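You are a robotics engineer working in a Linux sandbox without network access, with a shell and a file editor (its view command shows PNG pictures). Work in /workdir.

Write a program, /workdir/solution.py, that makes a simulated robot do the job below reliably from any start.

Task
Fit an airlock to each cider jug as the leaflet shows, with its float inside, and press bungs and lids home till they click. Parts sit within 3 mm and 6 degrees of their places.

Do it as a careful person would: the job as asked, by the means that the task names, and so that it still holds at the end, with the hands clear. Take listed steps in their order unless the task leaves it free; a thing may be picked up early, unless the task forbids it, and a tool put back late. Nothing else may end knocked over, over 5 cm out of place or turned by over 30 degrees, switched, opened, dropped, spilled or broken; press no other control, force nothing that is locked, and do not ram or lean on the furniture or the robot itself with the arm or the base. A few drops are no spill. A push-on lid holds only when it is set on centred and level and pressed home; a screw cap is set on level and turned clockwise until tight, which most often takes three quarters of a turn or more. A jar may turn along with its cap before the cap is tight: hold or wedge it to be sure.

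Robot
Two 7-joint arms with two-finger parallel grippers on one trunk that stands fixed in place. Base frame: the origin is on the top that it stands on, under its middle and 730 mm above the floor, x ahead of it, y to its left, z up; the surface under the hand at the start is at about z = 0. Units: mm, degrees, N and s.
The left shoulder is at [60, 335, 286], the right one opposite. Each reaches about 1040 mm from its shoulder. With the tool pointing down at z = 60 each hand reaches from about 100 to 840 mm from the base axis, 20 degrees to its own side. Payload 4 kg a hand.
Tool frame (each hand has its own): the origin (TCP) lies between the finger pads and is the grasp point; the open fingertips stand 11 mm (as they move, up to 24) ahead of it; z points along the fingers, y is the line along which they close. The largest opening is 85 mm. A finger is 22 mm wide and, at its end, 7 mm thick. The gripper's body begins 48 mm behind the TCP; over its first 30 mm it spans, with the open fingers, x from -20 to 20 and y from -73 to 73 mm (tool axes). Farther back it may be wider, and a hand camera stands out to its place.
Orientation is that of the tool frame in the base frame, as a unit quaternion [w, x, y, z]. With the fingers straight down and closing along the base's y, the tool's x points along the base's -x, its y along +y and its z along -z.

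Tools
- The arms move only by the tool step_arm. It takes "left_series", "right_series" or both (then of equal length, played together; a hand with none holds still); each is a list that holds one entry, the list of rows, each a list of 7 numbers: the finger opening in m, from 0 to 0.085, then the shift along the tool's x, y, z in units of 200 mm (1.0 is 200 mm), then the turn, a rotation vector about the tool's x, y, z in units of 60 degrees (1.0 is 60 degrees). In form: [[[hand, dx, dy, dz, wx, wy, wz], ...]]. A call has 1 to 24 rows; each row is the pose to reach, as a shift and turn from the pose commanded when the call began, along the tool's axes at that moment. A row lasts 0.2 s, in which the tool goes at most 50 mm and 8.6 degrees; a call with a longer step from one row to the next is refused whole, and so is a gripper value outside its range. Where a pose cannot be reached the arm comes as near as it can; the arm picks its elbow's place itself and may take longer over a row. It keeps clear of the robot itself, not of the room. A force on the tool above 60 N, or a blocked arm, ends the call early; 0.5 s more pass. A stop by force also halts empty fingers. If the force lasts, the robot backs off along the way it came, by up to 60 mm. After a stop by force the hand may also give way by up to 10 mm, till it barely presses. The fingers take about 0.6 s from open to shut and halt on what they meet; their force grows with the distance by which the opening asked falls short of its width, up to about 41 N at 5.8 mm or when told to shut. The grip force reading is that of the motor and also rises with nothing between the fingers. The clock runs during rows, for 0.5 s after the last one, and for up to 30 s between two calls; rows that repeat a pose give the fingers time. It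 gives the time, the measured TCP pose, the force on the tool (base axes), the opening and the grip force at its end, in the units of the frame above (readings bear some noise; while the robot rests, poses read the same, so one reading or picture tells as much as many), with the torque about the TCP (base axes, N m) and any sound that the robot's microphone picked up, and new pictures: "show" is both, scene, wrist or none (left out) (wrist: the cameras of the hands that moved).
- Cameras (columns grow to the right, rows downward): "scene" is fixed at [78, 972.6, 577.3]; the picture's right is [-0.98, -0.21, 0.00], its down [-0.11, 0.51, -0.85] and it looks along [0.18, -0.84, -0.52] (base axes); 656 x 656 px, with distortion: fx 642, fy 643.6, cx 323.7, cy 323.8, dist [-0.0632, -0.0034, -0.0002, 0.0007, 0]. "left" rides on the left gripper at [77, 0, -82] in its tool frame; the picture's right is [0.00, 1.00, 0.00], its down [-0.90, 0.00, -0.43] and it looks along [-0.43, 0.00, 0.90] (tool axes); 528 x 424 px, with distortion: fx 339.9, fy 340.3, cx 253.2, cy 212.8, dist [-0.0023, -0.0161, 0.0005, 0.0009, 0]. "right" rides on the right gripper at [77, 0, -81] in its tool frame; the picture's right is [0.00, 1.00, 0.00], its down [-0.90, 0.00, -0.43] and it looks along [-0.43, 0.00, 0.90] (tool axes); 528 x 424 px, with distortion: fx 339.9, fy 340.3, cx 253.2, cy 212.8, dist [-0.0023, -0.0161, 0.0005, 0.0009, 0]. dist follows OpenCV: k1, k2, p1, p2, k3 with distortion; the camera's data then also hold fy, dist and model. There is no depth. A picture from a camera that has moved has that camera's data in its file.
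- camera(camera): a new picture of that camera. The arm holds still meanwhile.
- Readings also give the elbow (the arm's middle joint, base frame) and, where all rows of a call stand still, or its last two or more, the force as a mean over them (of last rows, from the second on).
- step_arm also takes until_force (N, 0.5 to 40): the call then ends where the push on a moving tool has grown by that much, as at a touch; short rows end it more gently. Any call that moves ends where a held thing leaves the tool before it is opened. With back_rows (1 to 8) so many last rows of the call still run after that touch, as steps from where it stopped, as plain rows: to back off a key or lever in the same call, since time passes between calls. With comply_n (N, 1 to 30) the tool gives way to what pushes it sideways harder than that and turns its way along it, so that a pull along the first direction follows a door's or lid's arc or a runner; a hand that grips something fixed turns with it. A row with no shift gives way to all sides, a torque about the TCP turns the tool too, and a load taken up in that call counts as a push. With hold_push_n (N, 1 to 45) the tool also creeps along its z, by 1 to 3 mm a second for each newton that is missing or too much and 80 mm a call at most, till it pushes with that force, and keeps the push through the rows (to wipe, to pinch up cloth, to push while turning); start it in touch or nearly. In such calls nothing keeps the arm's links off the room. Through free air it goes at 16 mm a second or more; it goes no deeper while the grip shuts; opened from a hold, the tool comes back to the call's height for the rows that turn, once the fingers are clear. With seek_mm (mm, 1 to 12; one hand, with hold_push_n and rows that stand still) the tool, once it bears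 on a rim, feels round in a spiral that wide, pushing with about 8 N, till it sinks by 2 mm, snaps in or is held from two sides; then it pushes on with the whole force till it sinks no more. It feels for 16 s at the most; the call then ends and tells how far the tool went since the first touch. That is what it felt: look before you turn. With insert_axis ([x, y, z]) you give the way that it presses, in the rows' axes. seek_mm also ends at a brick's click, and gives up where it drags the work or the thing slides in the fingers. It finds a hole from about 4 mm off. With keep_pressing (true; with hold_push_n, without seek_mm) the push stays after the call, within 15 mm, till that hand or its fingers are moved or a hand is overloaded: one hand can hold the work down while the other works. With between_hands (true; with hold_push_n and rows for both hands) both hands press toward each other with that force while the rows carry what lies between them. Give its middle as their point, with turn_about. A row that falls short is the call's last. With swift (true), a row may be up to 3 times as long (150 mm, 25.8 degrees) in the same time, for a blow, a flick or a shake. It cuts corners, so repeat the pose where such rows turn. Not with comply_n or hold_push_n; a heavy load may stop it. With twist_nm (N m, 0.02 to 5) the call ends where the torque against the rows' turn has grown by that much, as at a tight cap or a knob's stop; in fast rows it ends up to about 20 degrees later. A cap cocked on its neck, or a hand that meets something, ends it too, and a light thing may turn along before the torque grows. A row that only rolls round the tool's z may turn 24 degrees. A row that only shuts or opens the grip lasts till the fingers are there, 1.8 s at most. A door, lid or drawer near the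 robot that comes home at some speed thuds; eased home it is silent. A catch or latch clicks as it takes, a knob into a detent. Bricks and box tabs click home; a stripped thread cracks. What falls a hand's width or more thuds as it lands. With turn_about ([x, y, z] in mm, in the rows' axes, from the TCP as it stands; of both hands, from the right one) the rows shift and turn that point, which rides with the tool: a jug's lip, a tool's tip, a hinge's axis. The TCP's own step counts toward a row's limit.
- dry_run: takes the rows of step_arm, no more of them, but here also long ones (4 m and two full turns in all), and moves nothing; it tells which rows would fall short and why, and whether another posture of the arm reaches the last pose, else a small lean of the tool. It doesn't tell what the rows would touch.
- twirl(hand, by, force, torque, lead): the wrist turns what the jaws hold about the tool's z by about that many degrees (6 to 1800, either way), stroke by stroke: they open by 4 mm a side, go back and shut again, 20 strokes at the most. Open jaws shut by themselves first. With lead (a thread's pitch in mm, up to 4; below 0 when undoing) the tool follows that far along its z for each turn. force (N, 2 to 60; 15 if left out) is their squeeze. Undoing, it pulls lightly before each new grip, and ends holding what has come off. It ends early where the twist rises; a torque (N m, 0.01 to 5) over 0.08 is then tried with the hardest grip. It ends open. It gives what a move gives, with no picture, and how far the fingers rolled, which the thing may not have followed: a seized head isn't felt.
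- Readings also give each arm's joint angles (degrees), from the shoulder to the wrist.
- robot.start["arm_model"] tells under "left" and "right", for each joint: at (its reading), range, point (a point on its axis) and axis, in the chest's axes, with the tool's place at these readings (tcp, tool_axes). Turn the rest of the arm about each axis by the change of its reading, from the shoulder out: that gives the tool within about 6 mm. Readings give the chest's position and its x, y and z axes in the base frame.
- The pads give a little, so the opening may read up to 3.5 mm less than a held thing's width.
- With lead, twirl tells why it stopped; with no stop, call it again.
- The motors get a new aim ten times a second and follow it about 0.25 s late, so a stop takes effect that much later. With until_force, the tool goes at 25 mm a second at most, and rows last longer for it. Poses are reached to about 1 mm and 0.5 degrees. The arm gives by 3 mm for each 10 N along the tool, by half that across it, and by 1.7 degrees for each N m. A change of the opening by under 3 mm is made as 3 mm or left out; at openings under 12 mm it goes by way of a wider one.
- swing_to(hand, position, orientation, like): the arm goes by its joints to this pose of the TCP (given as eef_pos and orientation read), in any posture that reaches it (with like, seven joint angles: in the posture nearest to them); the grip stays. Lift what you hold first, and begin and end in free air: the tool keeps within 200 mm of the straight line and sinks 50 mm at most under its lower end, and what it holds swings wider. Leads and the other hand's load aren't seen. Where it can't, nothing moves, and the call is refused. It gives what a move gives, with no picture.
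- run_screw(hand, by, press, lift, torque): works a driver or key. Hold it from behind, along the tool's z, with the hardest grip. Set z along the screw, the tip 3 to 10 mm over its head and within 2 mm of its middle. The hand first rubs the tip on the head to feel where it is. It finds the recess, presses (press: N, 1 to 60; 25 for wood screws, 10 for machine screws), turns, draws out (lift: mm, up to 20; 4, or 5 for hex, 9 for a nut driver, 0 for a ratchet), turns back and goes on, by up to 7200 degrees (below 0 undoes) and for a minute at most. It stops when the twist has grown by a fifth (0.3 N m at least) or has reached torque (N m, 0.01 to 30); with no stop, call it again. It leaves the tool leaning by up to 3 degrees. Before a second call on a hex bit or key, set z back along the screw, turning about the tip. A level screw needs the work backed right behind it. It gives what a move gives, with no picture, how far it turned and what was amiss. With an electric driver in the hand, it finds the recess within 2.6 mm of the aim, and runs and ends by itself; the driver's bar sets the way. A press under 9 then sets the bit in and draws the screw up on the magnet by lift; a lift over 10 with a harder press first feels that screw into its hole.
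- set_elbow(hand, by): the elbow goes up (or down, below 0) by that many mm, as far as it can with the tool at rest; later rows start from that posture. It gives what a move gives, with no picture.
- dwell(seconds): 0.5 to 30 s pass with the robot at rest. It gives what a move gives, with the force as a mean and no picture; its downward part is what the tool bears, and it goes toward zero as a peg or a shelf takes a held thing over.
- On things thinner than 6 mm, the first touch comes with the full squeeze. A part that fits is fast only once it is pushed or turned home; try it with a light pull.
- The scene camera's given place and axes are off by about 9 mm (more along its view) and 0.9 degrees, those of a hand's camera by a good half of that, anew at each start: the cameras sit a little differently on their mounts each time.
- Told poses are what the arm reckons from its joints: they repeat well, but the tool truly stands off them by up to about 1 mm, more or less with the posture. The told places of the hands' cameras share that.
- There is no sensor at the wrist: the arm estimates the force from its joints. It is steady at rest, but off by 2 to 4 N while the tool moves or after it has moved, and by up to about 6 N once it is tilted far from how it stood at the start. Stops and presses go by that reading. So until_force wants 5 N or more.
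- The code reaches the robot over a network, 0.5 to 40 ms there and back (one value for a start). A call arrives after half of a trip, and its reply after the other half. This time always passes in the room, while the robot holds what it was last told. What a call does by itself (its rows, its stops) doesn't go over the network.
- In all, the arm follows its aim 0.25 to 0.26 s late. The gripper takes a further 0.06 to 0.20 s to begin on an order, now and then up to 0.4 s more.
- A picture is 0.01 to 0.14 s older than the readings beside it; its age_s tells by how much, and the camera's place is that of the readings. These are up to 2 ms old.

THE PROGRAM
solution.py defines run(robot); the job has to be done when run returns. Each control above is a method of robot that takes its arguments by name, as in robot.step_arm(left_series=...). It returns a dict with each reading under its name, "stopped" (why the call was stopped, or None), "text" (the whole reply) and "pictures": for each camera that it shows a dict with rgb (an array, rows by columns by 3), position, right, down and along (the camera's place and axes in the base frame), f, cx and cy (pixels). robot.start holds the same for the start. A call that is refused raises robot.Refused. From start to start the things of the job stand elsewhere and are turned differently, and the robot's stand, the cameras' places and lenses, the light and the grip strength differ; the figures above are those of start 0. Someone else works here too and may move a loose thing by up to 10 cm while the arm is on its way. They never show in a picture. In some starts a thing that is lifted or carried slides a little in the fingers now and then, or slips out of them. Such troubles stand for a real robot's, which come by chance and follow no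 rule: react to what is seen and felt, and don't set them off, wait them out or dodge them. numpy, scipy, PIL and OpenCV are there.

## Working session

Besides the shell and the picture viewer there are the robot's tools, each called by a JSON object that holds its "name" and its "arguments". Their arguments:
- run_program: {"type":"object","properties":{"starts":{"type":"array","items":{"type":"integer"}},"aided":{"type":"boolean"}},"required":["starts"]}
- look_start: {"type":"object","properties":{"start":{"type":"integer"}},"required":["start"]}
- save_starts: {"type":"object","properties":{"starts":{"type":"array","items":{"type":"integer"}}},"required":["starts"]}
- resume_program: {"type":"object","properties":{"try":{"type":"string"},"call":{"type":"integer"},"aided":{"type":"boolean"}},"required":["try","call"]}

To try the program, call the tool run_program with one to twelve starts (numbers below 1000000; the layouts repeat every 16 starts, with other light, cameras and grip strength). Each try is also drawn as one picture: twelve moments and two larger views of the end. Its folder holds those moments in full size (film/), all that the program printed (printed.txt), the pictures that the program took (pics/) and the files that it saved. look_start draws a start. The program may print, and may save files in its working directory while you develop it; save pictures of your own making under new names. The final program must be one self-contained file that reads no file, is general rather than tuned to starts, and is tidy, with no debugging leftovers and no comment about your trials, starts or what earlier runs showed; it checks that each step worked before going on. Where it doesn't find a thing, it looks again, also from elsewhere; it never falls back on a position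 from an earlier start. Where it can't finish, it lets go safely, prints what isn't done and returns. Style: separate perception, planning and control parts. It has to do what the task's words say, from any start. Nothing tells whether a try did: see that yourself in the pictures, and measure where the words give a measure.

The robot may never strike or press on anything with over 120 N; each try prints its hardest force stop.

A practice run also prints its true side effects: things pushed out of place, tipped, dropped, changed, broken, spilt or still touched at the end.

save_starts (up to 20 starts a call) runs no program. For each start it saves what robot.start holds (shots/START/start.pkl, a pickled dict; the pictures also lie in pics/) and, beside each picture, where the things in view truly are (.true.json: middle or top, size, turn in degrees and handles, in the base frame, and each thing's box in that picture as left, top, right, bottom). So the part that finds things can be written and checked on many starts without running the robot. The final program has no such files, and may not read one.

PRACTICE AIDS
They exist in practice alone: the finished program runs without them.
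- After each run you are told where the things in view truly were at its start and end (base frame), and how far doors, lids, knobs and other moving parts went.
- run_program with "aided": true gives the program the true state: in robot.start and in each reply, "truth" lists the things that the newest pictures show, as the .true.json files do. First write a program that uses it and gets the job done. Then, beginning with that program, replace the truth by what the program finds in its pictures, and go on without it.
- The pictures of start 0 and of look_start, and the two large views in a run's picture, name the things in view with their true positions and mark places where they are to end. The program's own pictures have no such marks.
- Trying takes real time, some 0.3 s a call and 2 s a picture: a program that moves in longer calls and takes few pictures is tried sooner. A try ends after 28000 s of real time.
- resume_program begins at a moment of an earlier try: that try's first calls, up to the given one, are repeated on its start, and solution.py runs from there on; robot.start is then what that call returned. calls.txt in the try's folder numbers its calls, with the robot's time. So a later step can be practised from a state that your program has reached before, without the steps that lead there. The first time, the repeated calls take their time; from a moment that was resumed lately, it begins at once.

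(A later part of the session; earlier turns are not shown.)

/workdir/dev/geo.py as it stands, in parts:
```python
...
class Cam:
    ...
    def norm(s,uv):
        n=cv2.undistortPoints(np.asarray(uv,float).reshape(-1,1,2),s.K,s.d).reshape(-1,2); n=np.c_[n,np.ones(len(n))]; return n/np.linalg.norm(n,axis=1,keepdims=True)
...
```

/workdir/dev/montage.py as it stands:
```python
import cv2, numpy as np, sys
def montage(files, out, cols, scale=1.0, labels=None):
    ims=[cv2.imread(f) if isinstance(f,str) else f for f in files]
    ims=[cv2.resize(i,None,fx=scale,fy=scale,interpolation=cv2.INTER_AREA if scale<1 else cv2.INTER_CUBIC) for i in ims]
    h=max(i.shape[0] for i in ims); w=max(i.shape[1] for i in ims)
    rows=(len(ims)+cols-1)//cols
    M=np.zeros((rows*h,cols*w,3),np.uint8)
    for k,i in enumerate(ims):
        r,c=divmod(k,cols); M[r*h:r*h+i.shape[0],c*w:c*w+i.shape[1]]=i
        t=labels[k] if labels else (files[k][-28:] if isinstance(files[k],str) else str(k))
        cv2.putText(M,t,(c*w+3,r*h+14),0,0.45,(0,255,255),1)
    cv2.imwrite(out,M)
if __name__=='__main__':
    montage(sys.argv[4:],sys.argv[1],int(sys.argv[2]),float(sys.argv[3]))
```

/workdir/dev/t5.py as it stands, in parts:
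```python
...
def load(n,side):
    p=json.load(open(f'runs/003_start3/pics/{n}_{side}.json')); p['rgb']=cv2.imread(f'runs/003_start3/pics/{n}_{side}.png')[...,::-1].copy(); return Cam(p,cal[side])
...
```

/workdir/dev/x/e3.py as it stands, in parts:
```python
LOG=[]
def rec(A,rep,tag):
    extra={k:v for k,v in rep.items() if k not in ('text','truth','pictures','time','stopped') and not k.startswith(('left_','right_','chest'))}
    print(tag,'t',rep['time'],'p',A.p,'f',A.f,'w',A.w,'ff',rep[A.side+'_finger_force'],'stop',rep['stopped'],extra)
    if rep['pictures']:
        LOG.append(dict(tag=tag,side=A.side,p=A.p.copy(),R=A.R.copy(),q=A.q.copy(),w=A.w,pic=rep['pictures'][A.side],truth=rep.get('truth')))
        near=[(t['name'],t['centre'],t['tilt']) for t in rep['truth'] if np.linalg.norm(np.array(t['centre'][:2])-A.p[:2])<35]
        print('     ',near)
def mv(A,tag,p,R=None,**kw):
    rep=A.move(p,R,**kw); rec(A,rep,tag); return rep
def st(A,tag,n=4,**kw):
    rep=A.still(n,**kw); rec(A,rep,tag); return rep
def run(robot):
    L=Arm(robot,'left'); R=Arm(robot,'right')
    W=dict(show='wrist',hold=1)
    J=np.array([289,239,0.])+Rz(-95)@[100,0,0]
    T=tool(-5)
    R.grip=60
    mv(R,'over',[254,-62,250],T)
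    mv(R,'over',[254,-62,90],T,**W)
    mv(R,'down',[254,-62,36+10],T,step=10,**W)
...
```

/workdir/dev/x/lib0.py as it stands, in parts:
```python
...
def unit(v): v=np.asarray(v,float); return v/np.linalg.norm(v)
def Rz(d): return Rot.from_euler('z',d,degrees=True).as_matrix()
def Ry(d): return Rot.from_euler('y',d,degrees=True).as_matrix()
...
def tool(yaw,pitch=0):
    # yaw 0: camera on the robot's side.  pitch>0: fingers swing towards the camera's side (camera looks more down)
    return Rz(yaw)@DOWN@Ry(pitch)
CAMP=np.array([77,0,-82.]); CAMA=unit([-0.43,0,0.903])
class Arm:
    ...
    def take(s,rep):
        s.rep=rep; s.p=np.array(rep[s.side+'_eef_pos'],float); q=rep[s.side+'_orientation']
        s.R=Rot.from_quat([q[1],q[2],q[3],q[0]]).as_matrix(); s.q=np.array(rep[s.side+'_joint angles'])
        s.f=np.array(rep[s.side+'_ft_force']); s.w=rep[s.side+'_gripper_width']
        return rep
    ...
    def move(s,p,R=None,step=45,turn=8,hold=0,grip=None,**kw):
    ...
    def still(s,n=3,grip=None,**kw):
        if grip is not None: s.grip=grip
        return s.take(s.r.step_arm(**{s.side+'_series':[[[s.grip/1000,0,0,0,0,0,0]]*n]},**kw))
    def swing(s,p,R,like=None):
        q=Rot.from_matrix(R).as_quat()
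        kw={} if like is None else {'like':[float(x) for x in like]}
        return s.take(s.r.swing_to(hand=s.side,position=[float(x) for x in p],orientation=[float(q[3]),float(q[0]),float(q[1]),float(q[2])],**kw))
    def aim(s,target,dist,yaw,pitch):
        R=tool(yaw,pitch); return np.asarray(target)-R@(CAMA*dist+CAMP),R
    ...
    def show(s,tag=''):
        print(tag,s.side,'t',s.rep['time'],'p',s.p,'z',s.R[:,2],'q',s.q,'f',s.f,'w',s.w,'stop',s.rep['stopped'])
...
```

{"name": "run_program", "arguments": {"starts": [3], "aided": true}}

```text
start 3: the program ran to its end; ended at 70 s after 34 calls; force stops 0; side effects: none; picture: runs/005_start3/film.png
truly, at the start (base frame, mm): cider carrier middle [289.0, 239.0, 76.0], turned -95.0 degrees; airlock body middle [386.0, 624.0, 45.0], turned -5.0 degrees; airlock float middle [260.0, 580.0, 27.0], turned -90.0 degrees; airlock body middle [340.0, 525.0, 58.0], turned -90.0 degrees; airlock float middle [260.0, 525.0, 27.0], turned -90.0 degrees; airlock body middle [509.0, 558.0, 16.0], turned -89.0 degrees; airlock float middle [445.0, 458.0, 10.0], turned 90.0 degrees; bored bung middle [247.0, 14.0, 23.0], turned -86.0 degrees; airlock lid middle [321.0, -22.0, 15.0], turned -110.0 degrees; bored bung middle [254.0, -62.0, 23.0], turned -175.0 degrees; airlock lid middle [387.0, -7.0, 15.0], turned 104.0 degrees; bored bung middle [249.0, -149.0, 17.0], turned 131.0 degrees; airlock lid middle [321.0, -112.0, 15.0], turned -106.0 degrees; bung board middle [310.0, -37.0, 5.0], turned -86.0 degrees; airlock board middle [320.0, 525.0, 23.0], turned -90.0 degrees; airlock leaflet middle [593.0, 221.0, 133.0], turned -92.0 degrees
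truly, at the end (base frame, mm): cider carrier middle [289.0, 239.0, 76.0], turned -95.0 degrees; airlock body middle [280.0, 139.0, 178.0], turned -87.0 degrees; airlock float middle [445.0, 458.0, 10.0], turned 90.0 degrees; bored bung middle [247.0, 14.0, 23.0], turned -86.0 degrees; airlock lid middle [321.0, -22.0, 15.0], turned -110.0 degrees; bored bung middle [279.0, 139.0, 152.0], turned -169.0 degrees; airlock lid middle [387.0, -7.0, 15.0], turned 104.0 degrees; bored bung middle [249.0, -149.0, 17.0], turned 131.0 degrees; airlock lid middle [321.0, -112.0, 15.0], turned -106.0 degrees; bung board middle [310.0, -37.0, 5.0], turned -86.0 degrees; airlock leaflet middle [593.0, 221.0, 133.0], turned -92.0 degrees
 f [-0.7  0.5  0.5] w 32.9 ff 44.6 stop None {"left joints allow a turn about the tool's z of": [30.0, -320.0]}
      [('airlock body', [279.0, 139.0, 238.0], 0), ('bored bung', [279.0, 139.0, 152.0], 0)]
jug t 54.5 p [280.4 138.9 251.5] f [-1.3  1.7 -1.2] w 32.9 ff 44.2 stop None {"left joints allow a turn about the tool's z of": [30.0, -320.0]}
      [('airlock body', [280.0, 139.0, 214.0], 0), ('bored bung', [279.0, 139.0, 152.0], 0)]
touch t 57.9 p [279.9 139.4 215.2] f [-0.8  0.7  1.2] w 32.9 ff 44.8 stop stopped in row 14 (left hand): the force on the tool changed by as much as was asked; the commanded pose now lies on the row's line, as far along as the tool got {"left joints allow a turn about the tool's z of": [120.0, -320.0], 'stopped in row 14 (left hand)': "the force on the tool changed by as much as was asked; the commanded pose now lies on the row's line, as far along as the tool got"}
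      [('airlock body', [280.0, 139.0, 178.0], 1), ('bored bung', [279.0, 139.0, 152.0], 0)]
push10 t 59.5 p [279.9 139.3 215.1] f [-2.1  2.   8.6] w 32.9 ff 44.3 stop None {"left joints allow a turn about the tool's z of": [40.0, -320.0]}
push20 t 61.0 p [279.9 139.2 215.1] f [-6.   2.6 18.9] w 32.9 ff 44.5 stop None {"left joints allow a turn about the tool's z of": [40.0, -320.0]}
push30 t 62.5 p [280.  139.  214.5] f [-5.8  6.  29.5] w 32.9 ff 45.4 stop None {"left joints allow a turn about the tool's z of": [40.0, -320.0]}
push40 t 64.1 p [281.9 139.  204.4] f [-3.9  7.3 30.3] w 32.6 ff 43.7 stop None {"left joints allow a turn about the tool's z of": [40.0, -320.0]}
after t 65.4 p [281.9 139.  204.4] f [-3.9  7.2 30.2] w 32.6 ff 43.8 stop None {"left joints allow a turn about the tool's z of": [40.0, -320.0]}
      [('airlock body', [280.0, 139.0, 178.0], 0), ('bored bung', [279.0, 139.0, 152.0], 0)]
open t 67.7 p [281.9 138.9 204.3] f [-0.4  1.4  1. ] w 55.1 ff 0.0 stop None {"left joints allow a turn about the tool's z of": [40.0, -320.0]}
      [('airlock body', [280.0, 139.0, 178.0], 0), ('bored bung', [279.0, 139.0, 152.0], 0)]
up t 68.8 p [279.2 139.8 278.6] f [-1.2  0.9 -0.1] w 55.1 ff 0.1 stop None {"left joints allow a turn about the tool's z of": [30.0, -320.0]}
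      [('airlock body', [280.0, 139.0, 178.0], 0), ('bored bung', [279.0, 139.0, 152.0], 0)]
look t 70.4 p [314.1 136.  262.9] f [ 0.9 -0.6  1.3] w 55.1 ff 0.1 stop None {"left joints allow a turn about the tool's z of": [90.0, -360.0]}
      [('airlock body', [280.0, 139.0, 178.0], 0)]
```

```bash
cd /workdir; sed -e 's/{"[a-z]* joints allow[^]]*\]//' runs/005_start3/printed.txt | cut -c1-260 | head -38; cat > dev/vlog.py <<'E'
import cv2,sys,pickle
sys.path.insert(0,'dev')
from montage import montage
L=pickle.load(open(sys.argv[1]+'/log.pkl','rb'))
idx=[int(a) for a in sys.argv[4:]] or range(len(L))
montage([L[i]['pic']['rgb'][...,::-1].copy() for i in idx],'dev/m0.png',int(sys.argv[2]),float(sys.argv[3]),[f"{i} {L[i]['tag']}" for i in idx])
E
python3 dev/vlog.py runs/005_start3 4 0.8 2 4 5 8 9 11 13 14 15 16 17 18
```

```text
over t 1.7 p [253.9 -61.8 249.8] f [-0.4 -1.2  1. ] w 60.3 ff 0.1 stop None }
over t 3.3 p [254.5 -62.8  89.4] f [-0.4 -2.4  2.3] w 60.3 ff 0.1 stop None }
      [('bored bung', [254.0, -62.0, 23.0], 0)]
down t 5.0 p [254.3 -62.2  46.6] f [-0.5 -2.3  0.8] w 60.3 ff 0.2 stop None }
      [('bored bung', [254.0, -62.0, 23.0], 0)]
grip t 6.8 p [254.6 -61.8  47.2] f [-0.4 -2.1  2.4] w 31.4 ff 44.7 stop None }
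      [('bored bung', [254.0, -62.0, 23.0], 0)]
up t 8.3 p [253.3 -62.9 230.1] f [ 0.  -0.2 -1. ] w 31.4 ff 45.3 stop None }
jug t 10.1 p [281.3 140.3 228.5] f [-1.8 -1.   0.2] w 31.4 ff 44.7 stop None }
      [('bored bung', [281.0, 140.0, 204.0], 0)]
jug t 11.0 p [280.  138.7 196. ] f [-0.6 -0.5 -1.2] w 31.4 ff 45.0 stop None }
      [('bored bung', [280.0, 138.0, 171.0], 0)]
touch t 13.3 p [279.8 139.7 176.8] f [-1.1 -2.6  0.6] w 38.1 ff 44.6 stop stopped in row 9 (right hand): the force on the tool changed by as much as was asked; the commanded pose now lies on the row's line, as far along as the tool got , 'stopped in row 9 (rig
      [('bored bung', [280.0, 139.0, 153.0], 0)]
push10 t 14.9 p [279.9 139.5 176.6] f [-3.  -4.  10.1] w 38.1 ff 45.5 stop None }
push20 t 16.4 p [279.8 139.6 176.5] f [-4.4 -7.2 20.3] w 38.1 ff 45.0 stop None }
push30 t 18.0 p [279.4 139.2 175.2] f [ -5.8 -10.1  28.2] w 38.1 ff 44.9 stop None , 'heard': 'snap'}
push40 t 19.5 p [279.8 139.4 174.7] f [ -6.8 -13.2  40.5] w 38.1 ff 45.0 stop None }
push45 t 21.1 p [279.8 139.4 174.6] f [ -7.3 -14.1  43.9] w 38.1 ff 44.6 stop None }
after t 22.4 p [279.8 139.4 174.6] f [ -7.3 -14.2  43.9] w 38.1 ff 45.2 stop None }
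      [('bored bung', [279.0, 139.0, 152.0], 0)]
open t 24.4 p [279.8 139.3 174.7] f [-0.8 -2.8  0.1] w 59.6 ff 0.1 stop None }
      [('bored bung', [279.0, 139.0, 152.0], 0)]
up t 25.6 p [280.4 139.2 234.1] f [-0.8 -0.9 -0.2] w 59.6 ff 0.1 stop None }
      [('bored bung', [279.0, 139.0, 152.0], 0)]
away t 28.4 p [ 299.9 -199.2  298.6] f [-0.8 -1.5  0.7] w 59.6 ff 0.0 stop None }
over t 29.8 p [339.7 525.8 299.6] f [-0.4  0.5  2.6] w 55.1 ff 0.0 stop None }
over t 31.3 p [339.8 525.2 150.2] f [0.9 1.1 2.1] w 55.1 ff 0.1 stop None }
      [('airlock body', [340.0, 525.0, 58.0], 0), ('airlock board', [320.0, 525.0, 23.0], 0)]
down t 33.2 p [340.4 524.8  95.1] f [0.1 2.  1.1] w 55.1 ff 0.0 stop None }
      [('airlock body', [340.0, 525.0, 58.0], 0), ('airlock board', [320.0, 525.0, 23.0], 0)]
grip t 35.0 p [340.3 524.6  95.1] f [0.1 2.1 1.4] w 32.9 ff 44.9 stop None }
      [('airlock body', [340.0, 524.0, 58.0], 0), ('airlock board', [320.0, 525.0, 23.0], 0)]
up t 37.8 p [339.9 525.5 300.8] f [-0.7 -0.2 -0.5] w 32.9 ff 45.6 stop None }
 left t 52.6 p [280.7 139.8 299.9] z [-0.  0. -1.] q [ 14.9  -0.3 -25.3 108.3  -0.1  72.1 144.7] f [-0.6  1.3 -0.6] w 32.9 stop None
jug t 53.6 p [279.6 139.6 275.1] f [-0.7  0.5  0.5] w 32.9 ff 44.6 stop None }
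      [('airlock body', [279.0, 139.0, 238.0], 0), ('bored bung', [279.0, 139.0, 152.0], 0)]
jug t 54.5 p [280.4 138.9 251.5] f [-1.3  1.7 -1.2] w 32.9 ff 44.2 stop None }
```

View /workdir/dev/m0.png

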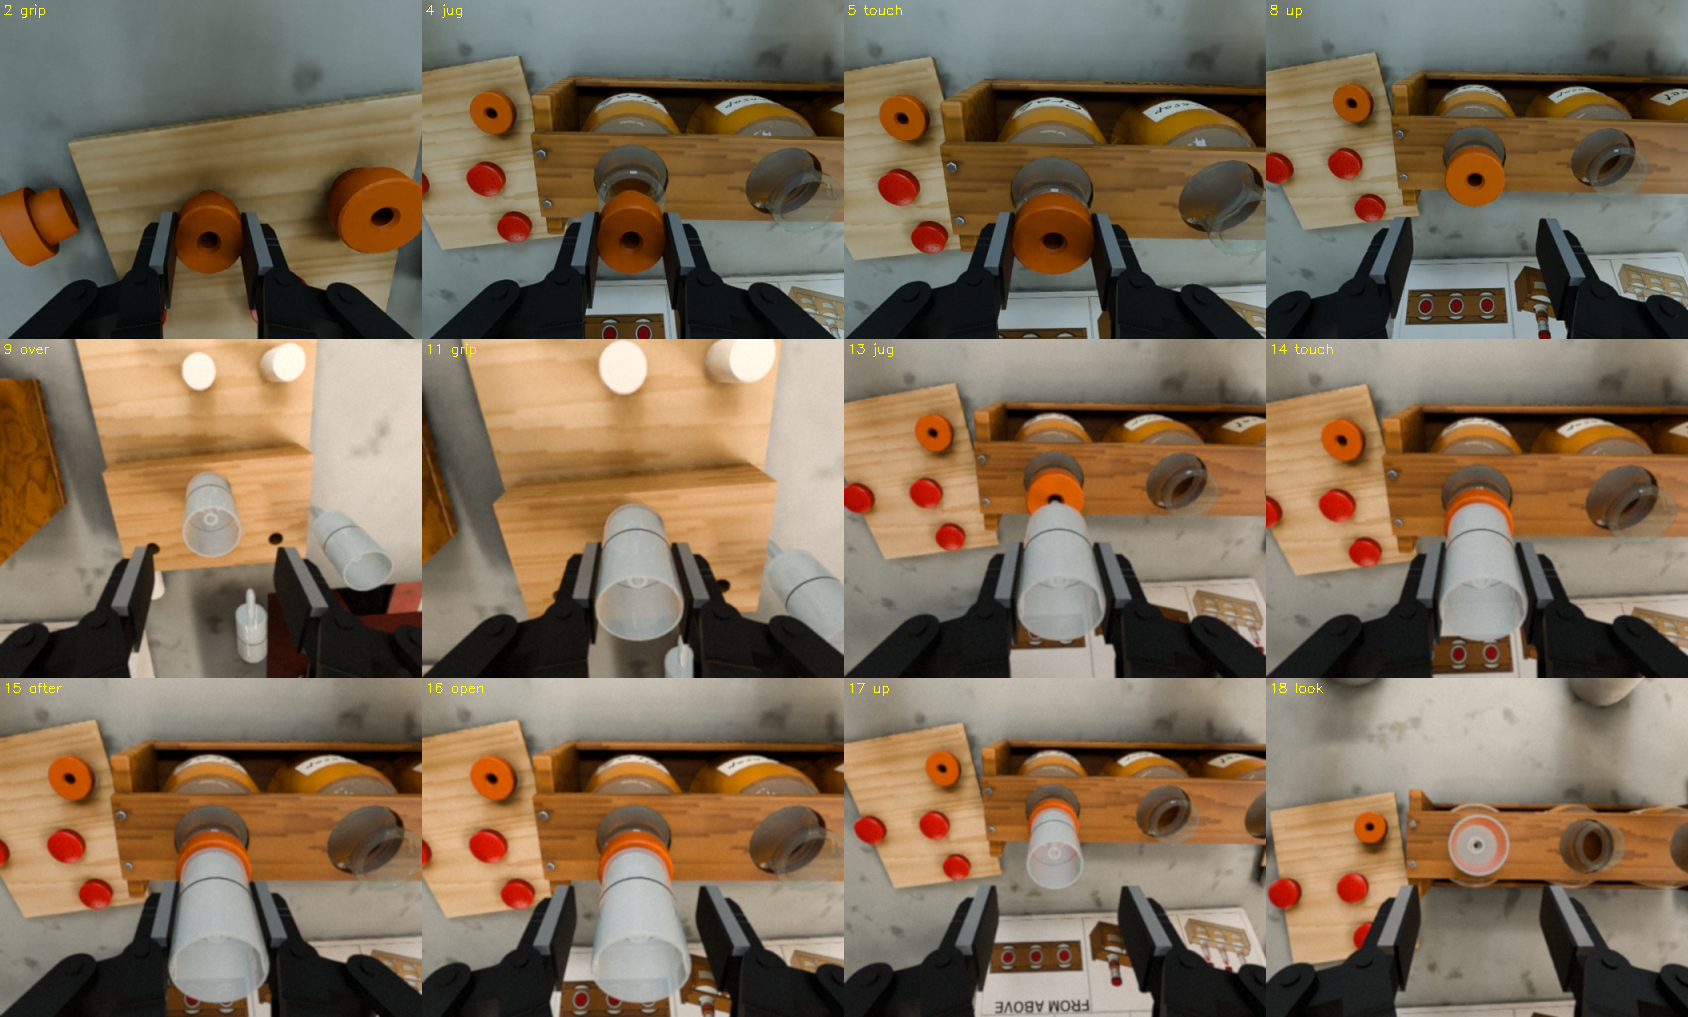

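```bash
cd /workdir; tail -3 runs/005_start3/calls.txt; python3 - <<'E'
s=open('dev/x/e3.py').read()
head=s[:s.index('def run(')].replace("extra={k:v for k,v in rep.items() if k not in ('text','truth','pictures','time','stopped') and not k.startswith(('left_','right_','chest'))}","extra={k:v for k,v in rep.items() if k not in ('text','truth','pictures','time','stopped') and not k.startswith(('left','right','chest','stopped'))}").replace("rep['stopped'],extra","(rep['stopped'] or '')[:60],extra")
open('dev/x/rec.py','w').write(head)
E
cat > dev/x/e4.py <<'E'
def run(robot):
    L=Arm(robot,'left'); R=Arm(robot,'right')
    W=dict(show='wrist',hold=1)
    J=np.array([289,239,0.])+Rz(-95)@[100,0,0]
    T=tool(-5)
    L.grip=45
    mv(L,'up',J+[0,0,320],T)
    t0=L.rep['time']; L.swing([260,525,320],tool(-5),like=[-43,0,0,110,0,70,-130]); L.show()
    mv(L,'over',[260,525,120],T,**W)
    mv(L,'down',[260,525,45+13],T,step=10,**W)
    st(L,'grip',grip=19,show='wrist')
    mv(L,'up',[260,525,320],T,step=20)
    L.swing(J+[0,0,320],tool(-5),like=[41,0,0,110,0,70,140]); L.show()
    mv(L,'jug',J+[0,0,285],T,**W)
    mv(L,'touch',J+[0,0,235],T,step=3,until_force=6,show='wrist')
    mv(L,'back',L.p+[0,0,2],T)
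    st(L,'open',grip=30,show='wrist')
    mv(L,'up',J+[0,0,290],T,**W)
    p,Rm=L.aim(J+[0,0,220],150,-5,25); mv(L,'look',p,Rm,**W)
    mv(L,'up',J+[0,0,330],T)
    mv(L,'away',[400,300,330],T)
    R.take(L.rep)
    R.grip=60
    mv(R,'over',[321,-22,250],T)
    mv(R,'over',[321,-22,80],T,**W)
    mv(R,'down',[321,-22,40],T,step=10,**W)
    mv(R,'down',[321,-22,33.5],T,step=5,**W)
    st(R,'grip',grip=0,show='wrist')
    mv(R,'up',[321,-22,290],T)
    mv(R,'jug',J+[0,0,290],T)
    mv(R,'jug',J+[0,0,262],T,**W)
    for off in ([0,0],[1.5,0],[2.5,0],[3.5,0],[0,-2],[0,-3]):
        o=np.r_[off,0]
        mv(R,'jug',J+o+[0,0,254],T,hold=1)
        mv(R,'jug',J+o+[0,0,250],T,hold=1)
        mv(R,f'touch{off}',J+o+[0,0,225],T,step=2,until_force=5,show='wrist')
    mv(R,'jug',J+[0,0,254],T,hold=1)
    mv(R,'jug',J+[0,0,250],T,hold=1)
    mv(R,f'touch',J+[0,0,225],T,step=2,until_force=5,show='wrist')
    for f in (10,15,20,25):
        st(R,f'push{f}',n=5,hold_push_n=f)
    st(R,'open',grip=60,show='wrist')
    mv(R,'up',J+[0,0,275],T,**W)
    st(R,'shut',grip=0)
    mv(R,f'touch',J+[0,0,235],T,step=2,until_force=5,show='wrist')
    for f in (20,30,45):
        st(R,f'push{f}',n=5,hold_push_n=f)
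    mv(R,'up',J+[0,0,290],T,grip=60,**W)
    pickle.dump(LOG,open('log.pkl','wb'))
E
cat dev/x/lib0.py dev/x/rec.py dev/x/e4.py > solution.py
```

```text
32 67.7 s step_arm
33 68.8 s step_arm
34 70.4 s step_arm
```

{"name": "resume_program", "arguments": {"try": "runs/005_start3", "call": 34, "aided": true}}

```text
start 3: the program ran to its end; ended at 179 s after 56 calls; force stops 0; side effects: none; picture: runs/006_start3/film.png
truly, at the start (base frame, mm): cider carrier middle [289.0, 239.0, 76.0], turned -95.0 degrees; airlock body middle [386.0, 624.0, 45.0], turned -5.0 degrees; airlock float middle [260.0, 580.0, 27.0], turned -90.0 degrees; airlock body middle [340.0, 525.0, 58.0], turned -90.0 degrees; airlock float middle [260.0, 525.0, 27.0], turned -90.0 degrees; airlock body middle [509.0, 558.0, 16.0], turned -89.0 degrees; airlock float middle [445.0, 458.0, 10.0], turned 90.0 degrees; bored bung middle [247.0, 14.0, 23.0], turned -86.0 degrees; airlock lid middle [321.0, -22.0, 15.0], turned -110.0 degrees; bored bung middle [254.0, -62.0, 23.0], turned -175.0 degrees; airlock lid middle [387.0, -7.0, 15.0], turned 104.0 degrees; bored bung middle [249.0, -149.0, 17.0], turned 131.0 degrees; airlock lid middle [321.0, -112.0, 15.0], turned -106.0 degrees; bung board middle [310.0, -37.0, 5.0], turned -86.0 degrees; airlock board middle [320.0, 525.0, 23.0], turned -90.0 degrees; airlock leaflet middle [593.0, 221.0, 133.0], turned -92.0 degrees
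truly, at the end (base frame, mm): cider carrier middle [289.0, 239.0, 76.0], turned -95.0 degrees; airlock body middle [386.0, 624.0, 45.0], turned -5.0 degrees; airlock float middle [260.0, 580.0, 27.0], turned -90.0 degrees; airlock body middle [279.0, 139.0, 178.0], turned -88.0 degrees; airlock float middle [280.0, 141.0, 191.0], turned -87.0 degrees; airlock body middle [509.0, 558.0, 16.0], turned -89.0 degrees; airlock float middle [445.0, 458.0, 10.0], turned 90.0 degrees; bored bung middle [247.0, 14.0, 23.0], turned -86.0 degrees; airlock lid middle [279.0, 139.0, 220.0], turned -113.0 degrees; bored bung middle [279.0, 139.0, 152.0], turned -169.0 degrees; airlock lid middle [387.0, -7.0, 15.0], turned 104.0 degrees; bored bung middle [249.0, -149.0, 17.0], turned 131.0 degrees; airlock lid middle [321.0, -112.0, 15.0], turned -106.0 degrees; bung board middle [310.0, -37.0, 5.0], turned -86.0 degrees; airlock leaflet middle [593.0, 221.0, 133.0], turned -92.0 degrees; airlock board middle [320.0, 525.0, 23.0], turned -90.0 degrees
 f [-0.6 -1.  -1. ] w 38.1 ff 45.1 stop stopped in row 5 (right hand): the force on the tool changed {}
      [('airlock body', [280.0, 139.0, 178.0], 0), ('airlock float', [279.0, 139.0, 191.0], 0), ('airlock lid', [281.0, 137.0, 229.0], 1), ('bored bung', [279.0, 139.0, 152.0], 0)]
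jug t 157.3 p [280.  138.3 254. ] f [-0.2 -1.7 -2.6] w 38.1 ff 44.6 stop  {}
jug t 158.3 p [280.5 139.8 250.1] f [-1.3 -1.5 -0.9] w 38.1 ff 44.8 stop  {}
touch t 159.8 p [280.4 139.9 247.1] f [-1.3 -1.5  0.1] w 38.1 ff 44.6 stop stopped in row 5 (right hand): the force on the tool changed {}
      [('airlock body', [280.0, 139.0, 178.0], 0), ('airlock float', [279.0, 139.0, 191.0], 0), ('airlock lid', [281.0, 139.0, 228.0], 1), ('bored bung', [279.0, 139.0, 152.0], 0)]
push10 t 161.3 p [280.5 139.9 246.9] f [-2.3 -3.3  9.6] w 38.1 ff 45.0 stop  {}
push15 t 162.8 p [280.6 139.9 246.4] f [-3.  -4.5 15.9] w 38.1 ff 44.8 stop  {}
push20 t 164.4 p [280.7 140.  245.6] f [-3.  -5.3 19.4] w 38.1 ff 44.2 stop  {}
push25 t 165.9 p [280.8 140.2 245.1] f [-3.6 -6.4 24.2] w 38.1 ff 44.3 stop  {}
open t 168.2 p [280.9 140.1 245.1] f [-0.8 -0.7  0.4] w 60.3 ff 0.1 stop  {}
      [('airlock body', [279.0, 139.0, 178.0], 0), ('airlock float', [280.0, 141.0, 191.0], 7), ('airlock lid', [280.0, 139.0, 221.0], 0), ('bored bung', [279.0, 139.0, 152.0], 0)]
up t 169.1 p [280.3 138.8 259.7] f [-0.1 -0.6 -0.2] w 60.3 ff 0.0 stop  {}
      [('airlock body', [279.0, 139.0, 178.0], 0), ('airlock float', [280.0, 141.0, 191.0], 7), ('airlock lid', [280.0, 139.0, 221.0], 0), ('bored bung', [279.0, 139.0, 152.0], 0)]
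shut t 171.1 p [280.3 138.8 259.7] f [ 0.  -0.6 -0.4] w 0.0 ff 33.3 stop  {}
touch t 173.1 p [280.2 138.7 251.3] f [-0.9 -1.3  0.5] w 0.0 ff 34.9 stop stopped in row 8 (right hand): the force on the tool changed {}
      [('airlock body', [279.0, 139.0, 178.0], 0), ('airlock float', [280.0, 141.0, 191.0], 7), ('airlock lid', [280.0, 139.0, 221.0], 0), ('bored bung', [279.0, 139.0, 152.0], 0)]
push20 t 174.7 p [280.3 139.6 249.8] f [-2.6 -6.2 19.5] w 0.0 ff 35.3 stop  {'heard': 'snap'}
push30 t 176.2 p [280.4 139.5 249.7] f [-4.4 -8.6 30.1] w 0.0 ff 34.9 stop  {}
push45 t 177.8 p [280.3 140.  249.7] f [ -5.6 -13.1  46.3] w 0.0 ff 34.9 stop  {}
up t 178.7 p [280.6 139.6 261.2] f [-1.7 -0.5 -0.3] w 59.9 ff 0.0 stop  {}
      [('airlock body', [279.0, 139.0, 178.0], 0), ('airlock float', [280.0, 141.0, 191.0], 9), ('airlock lid', [279.0, 139.0, 220.0], 0), ('bored bung', [279.0, 139.0, 152.0], 0)]
```

```bash
cd /workdir; grep -v '^jug.*stop  {}' runs/006_start3/printed.txt | sed -e 's/stopped in row.*changed/STOP/' -e "s/('bored bung[^)]*)//" -e "s/airlock //g" | cut -c1-200 | head -48; python3 dev/vlog.py runs/006_start3 4 0.8 2 3 4 6 7 10 11 12 15 18 19 22
```

```text
up t 71.7 p [279.6 139.5 319.8] f [-1.7  1.2  0.6] w 45.1 ff 0.1 stop  {}
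 left t 86.3 p [260.  525.3 319.4] z [ 0.  0. -1.] q [ -41.8   -3.6    2.6  107.8    0.2   75.7 -130.6] f [-0.2  0.6  1.1] w 45.1 stop None
over t 88.0 p [258.8 524.6 120.2] f [0.6 0.7 0.6] w 45.1 ff 0.1 stop  {}
      [('float', [260.0, 525.0, 27.0], 0)]
down t 90.2 p [260.5 524.8  58.8] f [-1.2  2.   1.1] w 45.1 ff 0.0 stop  {}
      [('float', [260.0, 525.0, 27.0], 0)]
grip t 92.2 p [260.5 524.8  58.9] f [-1.2  1.9  1.3] w 20.7 ff 17.0 stop  {}
      [('float', [260.0, 524.0, 27.0], 0)]
up t 95.5 p [260.3 525.2 319.4] f [-1.9  2.1  0.1] w 20.7 ff 17.2 stop  {}
 left t 110.0 p [280.8 139.  320.2] z [ 0.  0. -1.] q [ 24.9  -1.3 -15.3 105.4  -0.3  75.9 145.1] f [1.4 0.5 1.2] w 20.7 stop None
      [('body', [280.0, 139.0, 178.0], 0), ('float', [279.0, 140.0, 253.0], 0), ]
touch t 114.4 p [280.9 139.4 247.2] f [-1.   1.8  4.1] w 20.7 ff 16.7 stop STOP {}
      [('body', [280.0, 139.0, 178.0], 0), ('float', [280.0, 139.0, 216.0], 0), ]
back t 115.2 p [280.1 139.4 249.8] f [-0.2  1.6  1.5] w 20.7 ff 17.2 stop  {}
open t 116.9 p [280.2 139.4 249.8] f [-0.2  1.5  1.6] w 30.0 ff 0.1 stop  {}
      [('body', [280.0, 139.0, 178.0], 0), ('float', [279.0, 139.0, 191.0], 0), ]
up t 117.9 p [280.3 138.6 289.6] f [ 0.1  1.3 -0.6] w 30.0 ff 0.1 stop  {}
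      [('body', [280.0, 139.0, 178.0], 0), ('float', [279.0, 139.0, 191.0], 0), ]
look t 119.4 p [314.4 136.9 262.8] f [-0.1 -0.3  2.4] w 30.0 ff 0.0 stop  {}
      [('body', [280.0, 139.0, 178.0], 0)]
up t 120.8 p [279.3 139.6 329.8] f [-0.7  0.2  0.7] w 30.0 ff 0.0 stop  {}
away t 123.2 p [401.2 300.2 330.1] f [-2.   0.6  0.4] w 30.0 ff 0.1 stop  {}
over t 125.5 p [320.8 -23.7 250.1] f [-0.1 -0.6 -0.8] w 59.6 ff 0.1 stop  {}
over t 127.8 p [321.3 -20.   80.4] f [-0.1 -1.9 -0.1] w 59.6 ff 0.0 stop  {}
      [('lid', [321.0, -22.0, 15.0], 0), ('bung board', [310.0, -37.0, 5.0], 0)]
down t 129.6 p [320.6 -21.9  39.7] f [-0.7 -1.2  1.2] w 59.6 ff 0.0 stop  {}
      [('lid', [321.0, -22.0, 15.0], 0), ('bung board', [310.0, -37.0, 5.0], 0)]
down t 130.8 p [321.3 -22.   33.6] f [-0.7 -0.3  0.7] w 59.6 ff 0.0 stop  {}
      [('lid', [321.0, -22.0, 15.0], 0), ('bung board', [310.0, -37.0, 5.0], 0)]
grip t 132.5 p [321.1 -22.4  33.7] f [-0.2 -0.2  1.8] w 38.1 ff 44.8 stop  {}
      [('lid', [321.0, -23.0, 15.0], 0), ('bung board', [310.0, -37.0, 5.0], 0)]
up t 134.2 p [320.5 -20.9 290.5] f [-1.2  0.5 -0.4] w 38.1 ff 44.5 stop  {}
      [('body', [280.0, 139.0, 178.0], 0), ('float', [279.0, 139.0, 191.0], 0), ('lid', [281.0, 138.0, 244.0], 0), ]
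touch[0, 0] t 139.8 p [280.3 140.  247.3] f [-2.  -2.5  0.3] w 38.1 ff 44.7 stop STOP {}
      [('body', [280.0, 139.0, 178.0], 0), ('float', [279.0, 139.0, 191.0], 0), ('lid', [281.0, 139.0, 229.0], 1), ]
touch[1.5, 0] t 143.1 p [281.6 139.6 247.7] f [-2.1 -2.   0.9] w 38.1 ff 45.1 stop STOP {}
      [('body', [280.0, 139.0, 178.0], 0), ('float', [279.0, 140.0, 191.0], 0), ('lid', [282.0, 139.0, 229.0], 1), ]
touch[2.5, 0] t 146.3 p [282.9 139.8 247.7] f [-1.7 -1.9  0.1] w 38.1 ff 44.9 stop STOP {}
      [('body', [280.0, 139.0, 178.0], 0), ('float', [279.0, 139.0, 191.0], 0), ('lid', [283.0, 139.0, 229.0], 1), ]
touch[3.5, 0] t 149.6 p [283.7 140.  247.7] f [ 0.4 -0.3 -0.5] w 38.1 ff 44.7 stop STOP {}
      [('body', [280.0, 139.0, 178.0], 0), ('float', [279.0, 140.0, 191.0], 0), ('lid', [284.0, 140.0, 229.0], 1), ]
touch[0, -2] t 152.9 p [280.  138.2 247. ] f [-2.2 -0.4  0. ] w 38.1 ff 44.3 stop STOP {}
      [('body', [280.0, 139.0, 178.0], 1), ('float', [279.0, 139.0, 191.0], 1), ('lid', [280.0, 138.0, 228.0], 1), ]
touch[0, -3] t 156.4 p [280.1 137.3 247.4] f [-0.6 -1.  -1. ] w 38.1 ff 45.1 stop STOP {}
      [('body', [280.0, 139.0, 178.0], 0), ('float', [279.0, 139.0, 191.0], 0), ('lid', [281.0, 137.0, 229.0], 1), ]
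touch t 159.8 p [280.4 139.9 247.1] f [-1.3 -1.5  0.1] w 38.1 ff 44.6 stop STOP {}
      [('body', [280.0, 139.0, 178.0], 0), ('float', [279.0, 139.0, 191.0], 0), ('lid', [281.0, 139.0, 228.0], 1), ]
push10 t 161.3 p [280.5 139.9 246.9] f [-2.3 -3.3  9.6] w 38.1 ff 45.0 stop  {}
```

View /workdir/dev/m0.png

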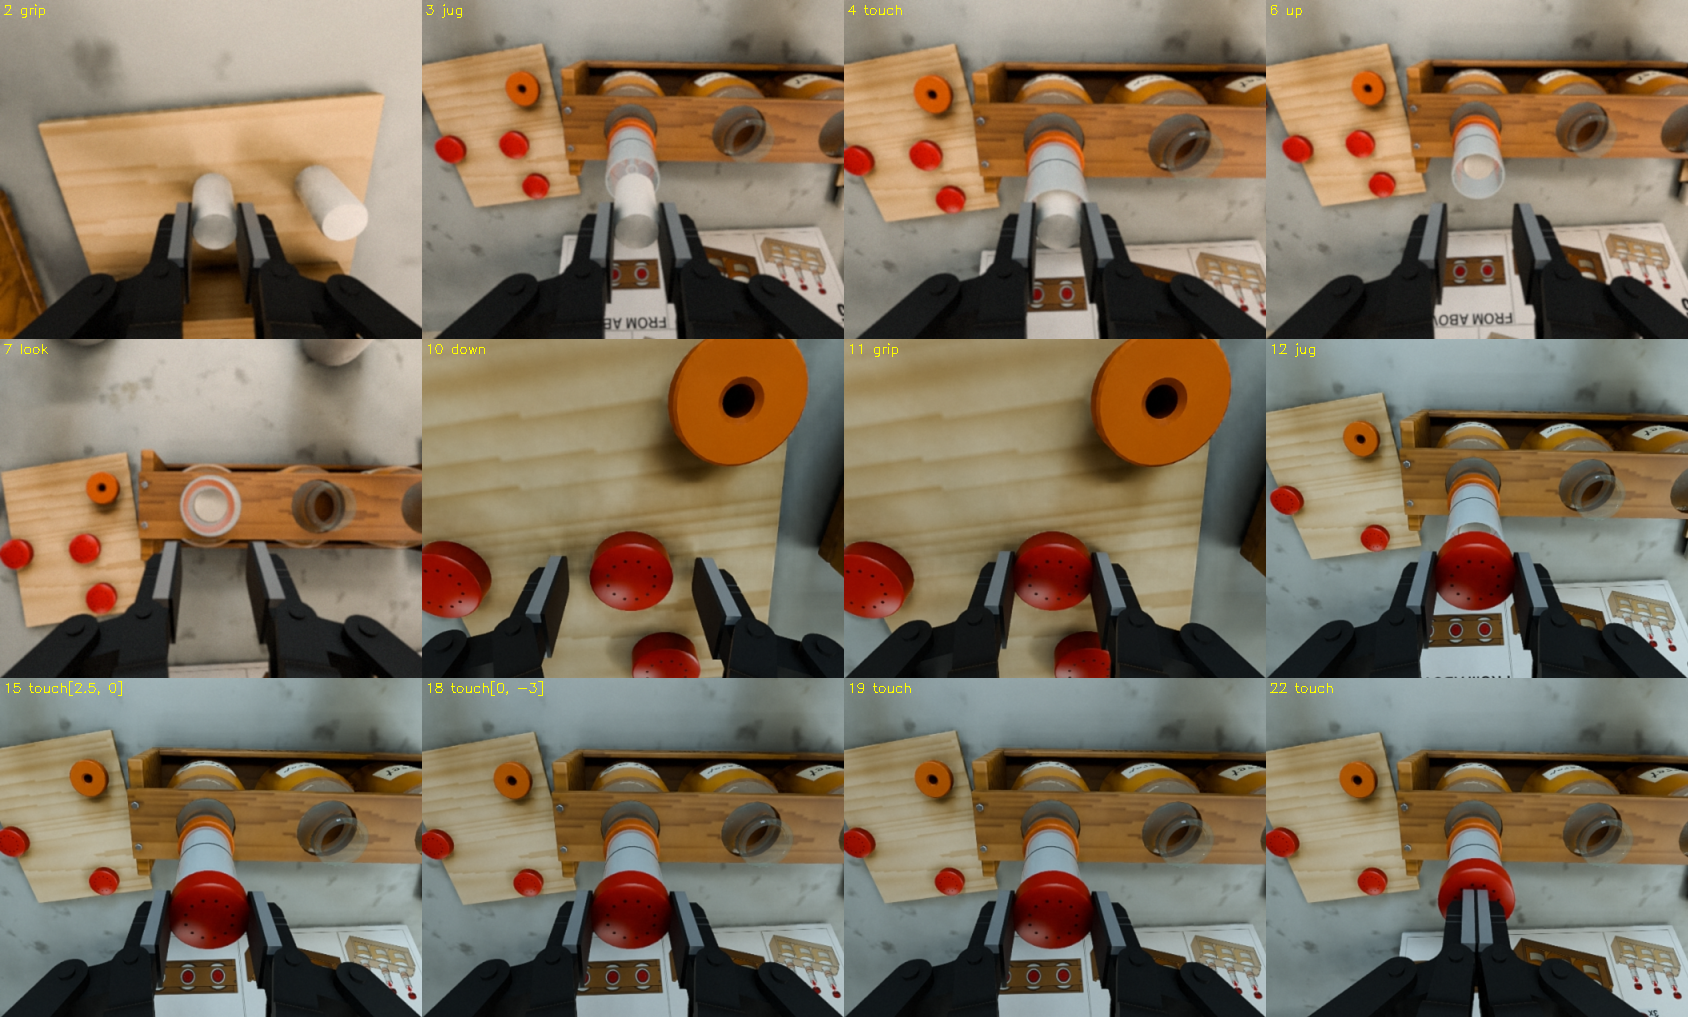

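```bash
cd /workdir
python3 - <<'E'
import pickle,numpy as np
from scipy.spatial.transform import Rotation as Rot
np.set_printoptions(precision=3,suppress=True,linewidth=200)
for s in (0,7):
  st=pickle.load(open(f'shots/{s}/start.pkl','rb'))
  for side in ('left','right'):
    m=st['arm_model'][side]; R=np.eye(3); t=np.zeros(3); P=[];A=[]
    for a,p,ax in zip(m['at'],m['point'],m['axis']):
        p=np.array(p); ax=np.array(ax)/np.linalg.norm(ax); P.append(R@p+t); A.append(R@ax)
        D=Rot.from_rotvec(ax*(0-a),degrees=True).as_matrix(); t=t+R@(p-D@p); R=R@D
    print(side); print(np.c_[P,A]); print(R@m['tcp']+t, (R@np.array(m['tool_axes']).T).ravel())
E
```

```text
left
[[  60.     330.    -128.3      0.       0.      -1.   ]
 [  60.002  335.415    0.      -0.       1.       0.   ]
 [  59.951  341.703  210.37    -0.       0.       1.   ]
 [  59.995  335.4    420.833   -0.       1.      -0.   ]
 [  59.976  328.99   629.3     -0.       0.       1.   ]
 [  59.981  328.884  735.169   -0.       1.      -0.   ]
 [  59.904  328.633  902.669   -0.       0.       1.   ]]
[  59.861  328.606 1044.669] [-1.  0. -0. -0. -1.  0. -0.  0.  1.]
right
[[  60.    -330.    -128.3      0.       0.       1.   ]
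 [  60.026 -335.341    0.      -0.       1.       0.   ]
 [  59.97  -341.757  210.419   -0.       0.      -1.   ]
 [  59.985 -335.38   420.742   -0.       1.      -0.   ]
 [  60.001 -329.002  629.278   -0.       0.      -1.   ]
 [  59.99  -328.821  735.116   -0.       1.      -0.   ]
 [  60.044 -328.652  902.616   -0.      -0.      -1.   ]]
[  60.133 -328.652 1044.616] [-1.  0.  0. -0. -1.  0.  0.  0.  1.]
left
[[  60.     330.    -128.3      0.       0.      -1.   ]
 [  59.977  335.367    0.       0.       1.       0.   ]
 [  59.95   341.713  210.396   -0.       0.       1.   ]
 [  59.897  335.378  420.807    0.       1.       0.   ]
 [  59.942  328.992  629.241   -0.       0.       1.   ]
 [  59.889  328.816  735.262    0.       1.       0.   ]
 [  59.914  328.657  902.762   -0.      -0.       1.   ]]
[  59.909  328.665 1044.762] [-1. -0. -0.  0. -1. -0. -0. -0.  1.]
right
[[  60.    -330.    -128.3      0.       0.       1.   ]
 [  60.011 -335.36     0.      -0.       1.       0.   ]
 [  59.987 -341.748  210.463   -0.      -0.      -1.   ]
 [  59.963 -335.41   420.796   -0.       1.       0.   ]
 [  59.989 -329.046  629.281    0.       0.      -1.   ]
 [  59.904 -328.902  735.159   -0.       1.       0.   ]
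 [  59.899 -328.657  902.659    0.       0.      -1.   ]]
[  59.838 -328.664 1044.66 ] [-1.  0. -0. -0. -1. -0. -0. -0.  1.]
```

```bash
cd /workdir; mkdir -p dev/src; cat > dev/x/kin.py <<'E'
UPPER,FORE,HAND=420.8,314.4,309.5
def shoulder(side): return np.array([60.,330. if side=='left' else -330.,285.8])
def ik(side,p,R):
    W=p-HAND*R[:,2]-shoulder(side); az=np.arctan2(W[1],W[0]); r=np.hypot(W[0],W[1]); d2=W@W
    c=(d2-UPPER**2-FORE**2)/(2*UPPER*FORE)
    if abs(c)>1: return None
    j4=np.arccos(c); j2=np.arctan2(r,W[2])-np.arctan2(FORE*np.sin(j4),UPPER+FORE*c)
    M=(Rz(np.degrees(az))@Ry(np.degrees(j2+j4))).T@R@np.diag([-1.,-1,1])
    a,b,g=np.arctan2(M[1,2],M[0,2]),np.arccos(M[2,2]),np.arctan2(M[2,1],-M[2,0])
    s=1 if side=='left' else -1
    return np.degrees([-s*az,j2,0,j4,s*a,b,s*g])
def station(cam,tgt,yaw):
    a=unit(np.array(tgt,float)-cam); rt=Rz(yaw)@[0,1,0]; rt=unit(rt-a*(rt@a)); dn=np.cross(a,rt)
    M=np.array([[0,1,0],[-.903,0,-.43],[-.43,0,.903]]).T
    U,_,V=np.linalg.svd(np.stack([rt,dn,a],1)@M.T); R=U@V
    return np.array(cam)-R@CAMP,R
SURVEY={'left':[((300,640,420),(330,600,0),-20),((470,600,500),(400,580,0),-120),((480,470,420),(360,480,0),-210),((400,400,540),(380,420,0),-270),
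                ((480,300,420),(370,320,0),-190),((340,200,480),(380,240,0),-100),((460,80,420),(340,120,0),-250)],
        'right':[((300,220,440),(330,200,0),-30),((460,100,520),(380,100,0),-120),((470,-40,420),(330,-60,0),-200),((300,-120,540),(320,-100,0),-260),
                ((460,-240,420),(320,-240,0),-170),((360,-400,500),(300,-370,0),-90),((420,-560,420),(290,-480,0),-250)]}
E
cat dev/x/lib0.py dev/x/kin.py > /tmp/k.py; cat >> /tmp/k.py <<'E'
for side in SURVEY:
    for c,t,y in SURVEY[side]:
        p,R=station(np.array(c,float),t,y); print(side,p,R[:,2],ik(side,p,R))
print(ik('left',np.array([260.,525,320]),tool(-5)), ik('right',np.array([372.9,51.6,292.5]),tool(0)), ik('right',np.array([319.4,144.1,197.2]),tool(10,20)))
E
python3 /tmp/k.py
```

```text
left [339.64 618.21 317.01] [-0.34  0.06 -0.94] [ -35.03   22.64    0.     79.57   14.13   92.16 -125.21]
left [438.12 566.25 397.54] [ 0.09  0.33 -0.94] [-20.73   8.31   0.    84.29  16.87  75.89 -40.17]
left [421.85 489.04 325.61] [ 0.11 -0.19 -0.98] [-33.57  11.8    0.    91.08 -12.9   78.    64.04]
left [396.04 438.2  434.28] [-0.03 -0.4  -0.92] [-33.68  14.14   0.    71.41 -19.16 108.54 119.28]
left [420.27 310.68 325.28] [ 0.18 -0.03 -0.98] [  1.85  -0.04   0.   104.23  -1.56  65.36   8.69]
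left [342.94 175.28 370.3 ] [ 0.15  0.5  -0.86] [  52.47   11.08    0.     90.61   25.07   97.07 -134.2 ]
left [419.17 121.42 323.72] [-0.1  -0.31 -0.94] [ 15.87  14.01   0.    90.41 -19.84  77.12  54.76]
right [336.86 198.07 336.01] [-0.31  0.17 -0.93] [ 51.85  43.74   0.    39.77 -20.81  99.23  95.2 ]
right [426.63  70.41 416.73] [ 0.08  0.37 -0.93] [ 39.79  18.31   0.    68.43 -14.08  75.89  19.58]
right [405.29 -33.6  328.22] [ 0.1  -0.18 -0.98] [ 48.34  22.44   0.    75.57  11.39  86.04 -66.42]
right [298.02 -82.31 434.04] [ 0.11 -0.39 -0.91] [  60.95   14.86    0.     70.66   17.7   111.03 -137.56]
right [ 394.06 -245.65  329.05] [ 0.12  0.07 -0.99] [ 11.83  -0.26   0.   103.3   -2.78  69.57  -2.2 ]
right [ 347.26 -427.83  391.76] [-0.11  0.48 -0.87] [-37.65  12.69   0.    83.81 -19.26 106.21 124.62]
right [ 377.56 -509.85  328.69] [-0.12 -0.23 -0.97] [-17.16   9.02   0.    94.52  14.88  79.7  -51.58]
[ -44.27   -3.5     0.    107.55    0.     75.95 -130.73] [ 50.65  26.11   0.    75.2   -0.    78.69 129.35] [ 53.56  47.26   0.    58.12 -13.63  89.42 138.36]
```

```bash
cd /workdir; cat > dev/x/e5.py <<'E'
LOG=[]; TRUTH={}
def note(rep):
    for t in rep.get('truth',[]): TRUTH[(t['name'],tuple(t['centre']))]=t
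def shot(A,tag):
    rep=A.still(1,show='wrist'); note(rep)
    LOG.append(dict(tag=tag,side=A.side,p=A.p.copy(),R=A.R.copy(),q=A.q.copy(),w=A.w,pic=rep['pictures'][A.side]))
def goto(A,p,R):
    q=ik(A.side,p,R)
    try:
        t=A.rep['time']; A.swing(p,R,like=q)
        if np.abs(A.q-q).max()>6 or A.rep['stopped']: print('posture',A.side,q,A.q,A.rep['stopped'])
        return True
    except A.r.Refused as e:
        print('refused',A.side,p,q,e); return False
def park(A):
    s=1 if A.side=='left' else -1
    goto(A,np.array([230,s*640,430.]),tool(s*60-180))
def okq(q): return q is not None and q[3]<138 and q[3]>25 and 20<q[5]<112 and abs(q[6])<160 and abs(q[4])<120
def run(robot):
    rng=np.random.default_rng(int(robot.start['left_eef_pos'][0]*10)+int(robot.start['pictures']['scene']['rgb'].sum())%1000)
    note(robot.start)
    L=Arm(robot,'left'); R=Arm(robot,'right')
    for A in (L,R): A.move([A.p[0],A.p[1],400])
    park(L)
    for A in (R,L):
        for c,t,y in SURVEY[A.side]:
            p,Rm=station(np.array(c,float),t,y)
            if goto(A,p,Rm): shot(A,'survey')
        leaf=[t for t in TRUTH.values() if t['name']=='airlock leaflet'][0]['centre']
        names=('airlock body','airlock float') if A is L else ('bored bung','airlock lid')
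        parts=[t for t in TRUTH.values() if t['name'] in names]
        if A is R: parts=sorted(parts,key=lambda t:-t['tilt'])[:4]
        for t in parts:
            for k in range(300):
                tg=np.array(t['centre'],float); az=rng.uniform(0,6.28); el=np.radians(rng.uniform(0,32)); d=rng.uniform(230,330)
                cam=tg+d*np.array([np.sin(el)*np.cos(az),np.sin(el)*np.sin(az),np.cos(el)])
                p,Rm=station(cam,tg,rng.uniform(0,360))
                if p[2]<190 or not okq(ik(A.side,p,Rm)) or not okq(ik(A.side,np.r_[p[:2],340],Rm)): continue
                if any(x[0]>leaf[0]-80 and abs(x[1]-leaf[1])<310 for x in (p,cam)): continue
                if np.hypot(*(p-shoulder(A.side))[:2])<200 or np.hypot(*(cam-shoulder(A.side))[:2])<170 or min(np.hypot(*cam[:2]),np.hypot(*p[:2]))<170: continue
                if goto(A,np.r_[p[:2],340],Rm):
                    A.move(p,Rm); shot(A,'close'); A.move(np.r_[p[:2],340],Rm); break
        park(A)
    pickle.dump(dict(log=LOG,truth=list(TRUTH.values()),start={k:v for k,v in robot.start.items()}),open('log.pkl','wb'))
E
cat dev/x/lib0.py dev/x/kin.py dev/x/e5.py > solution.py
```

```text
(no output)
```

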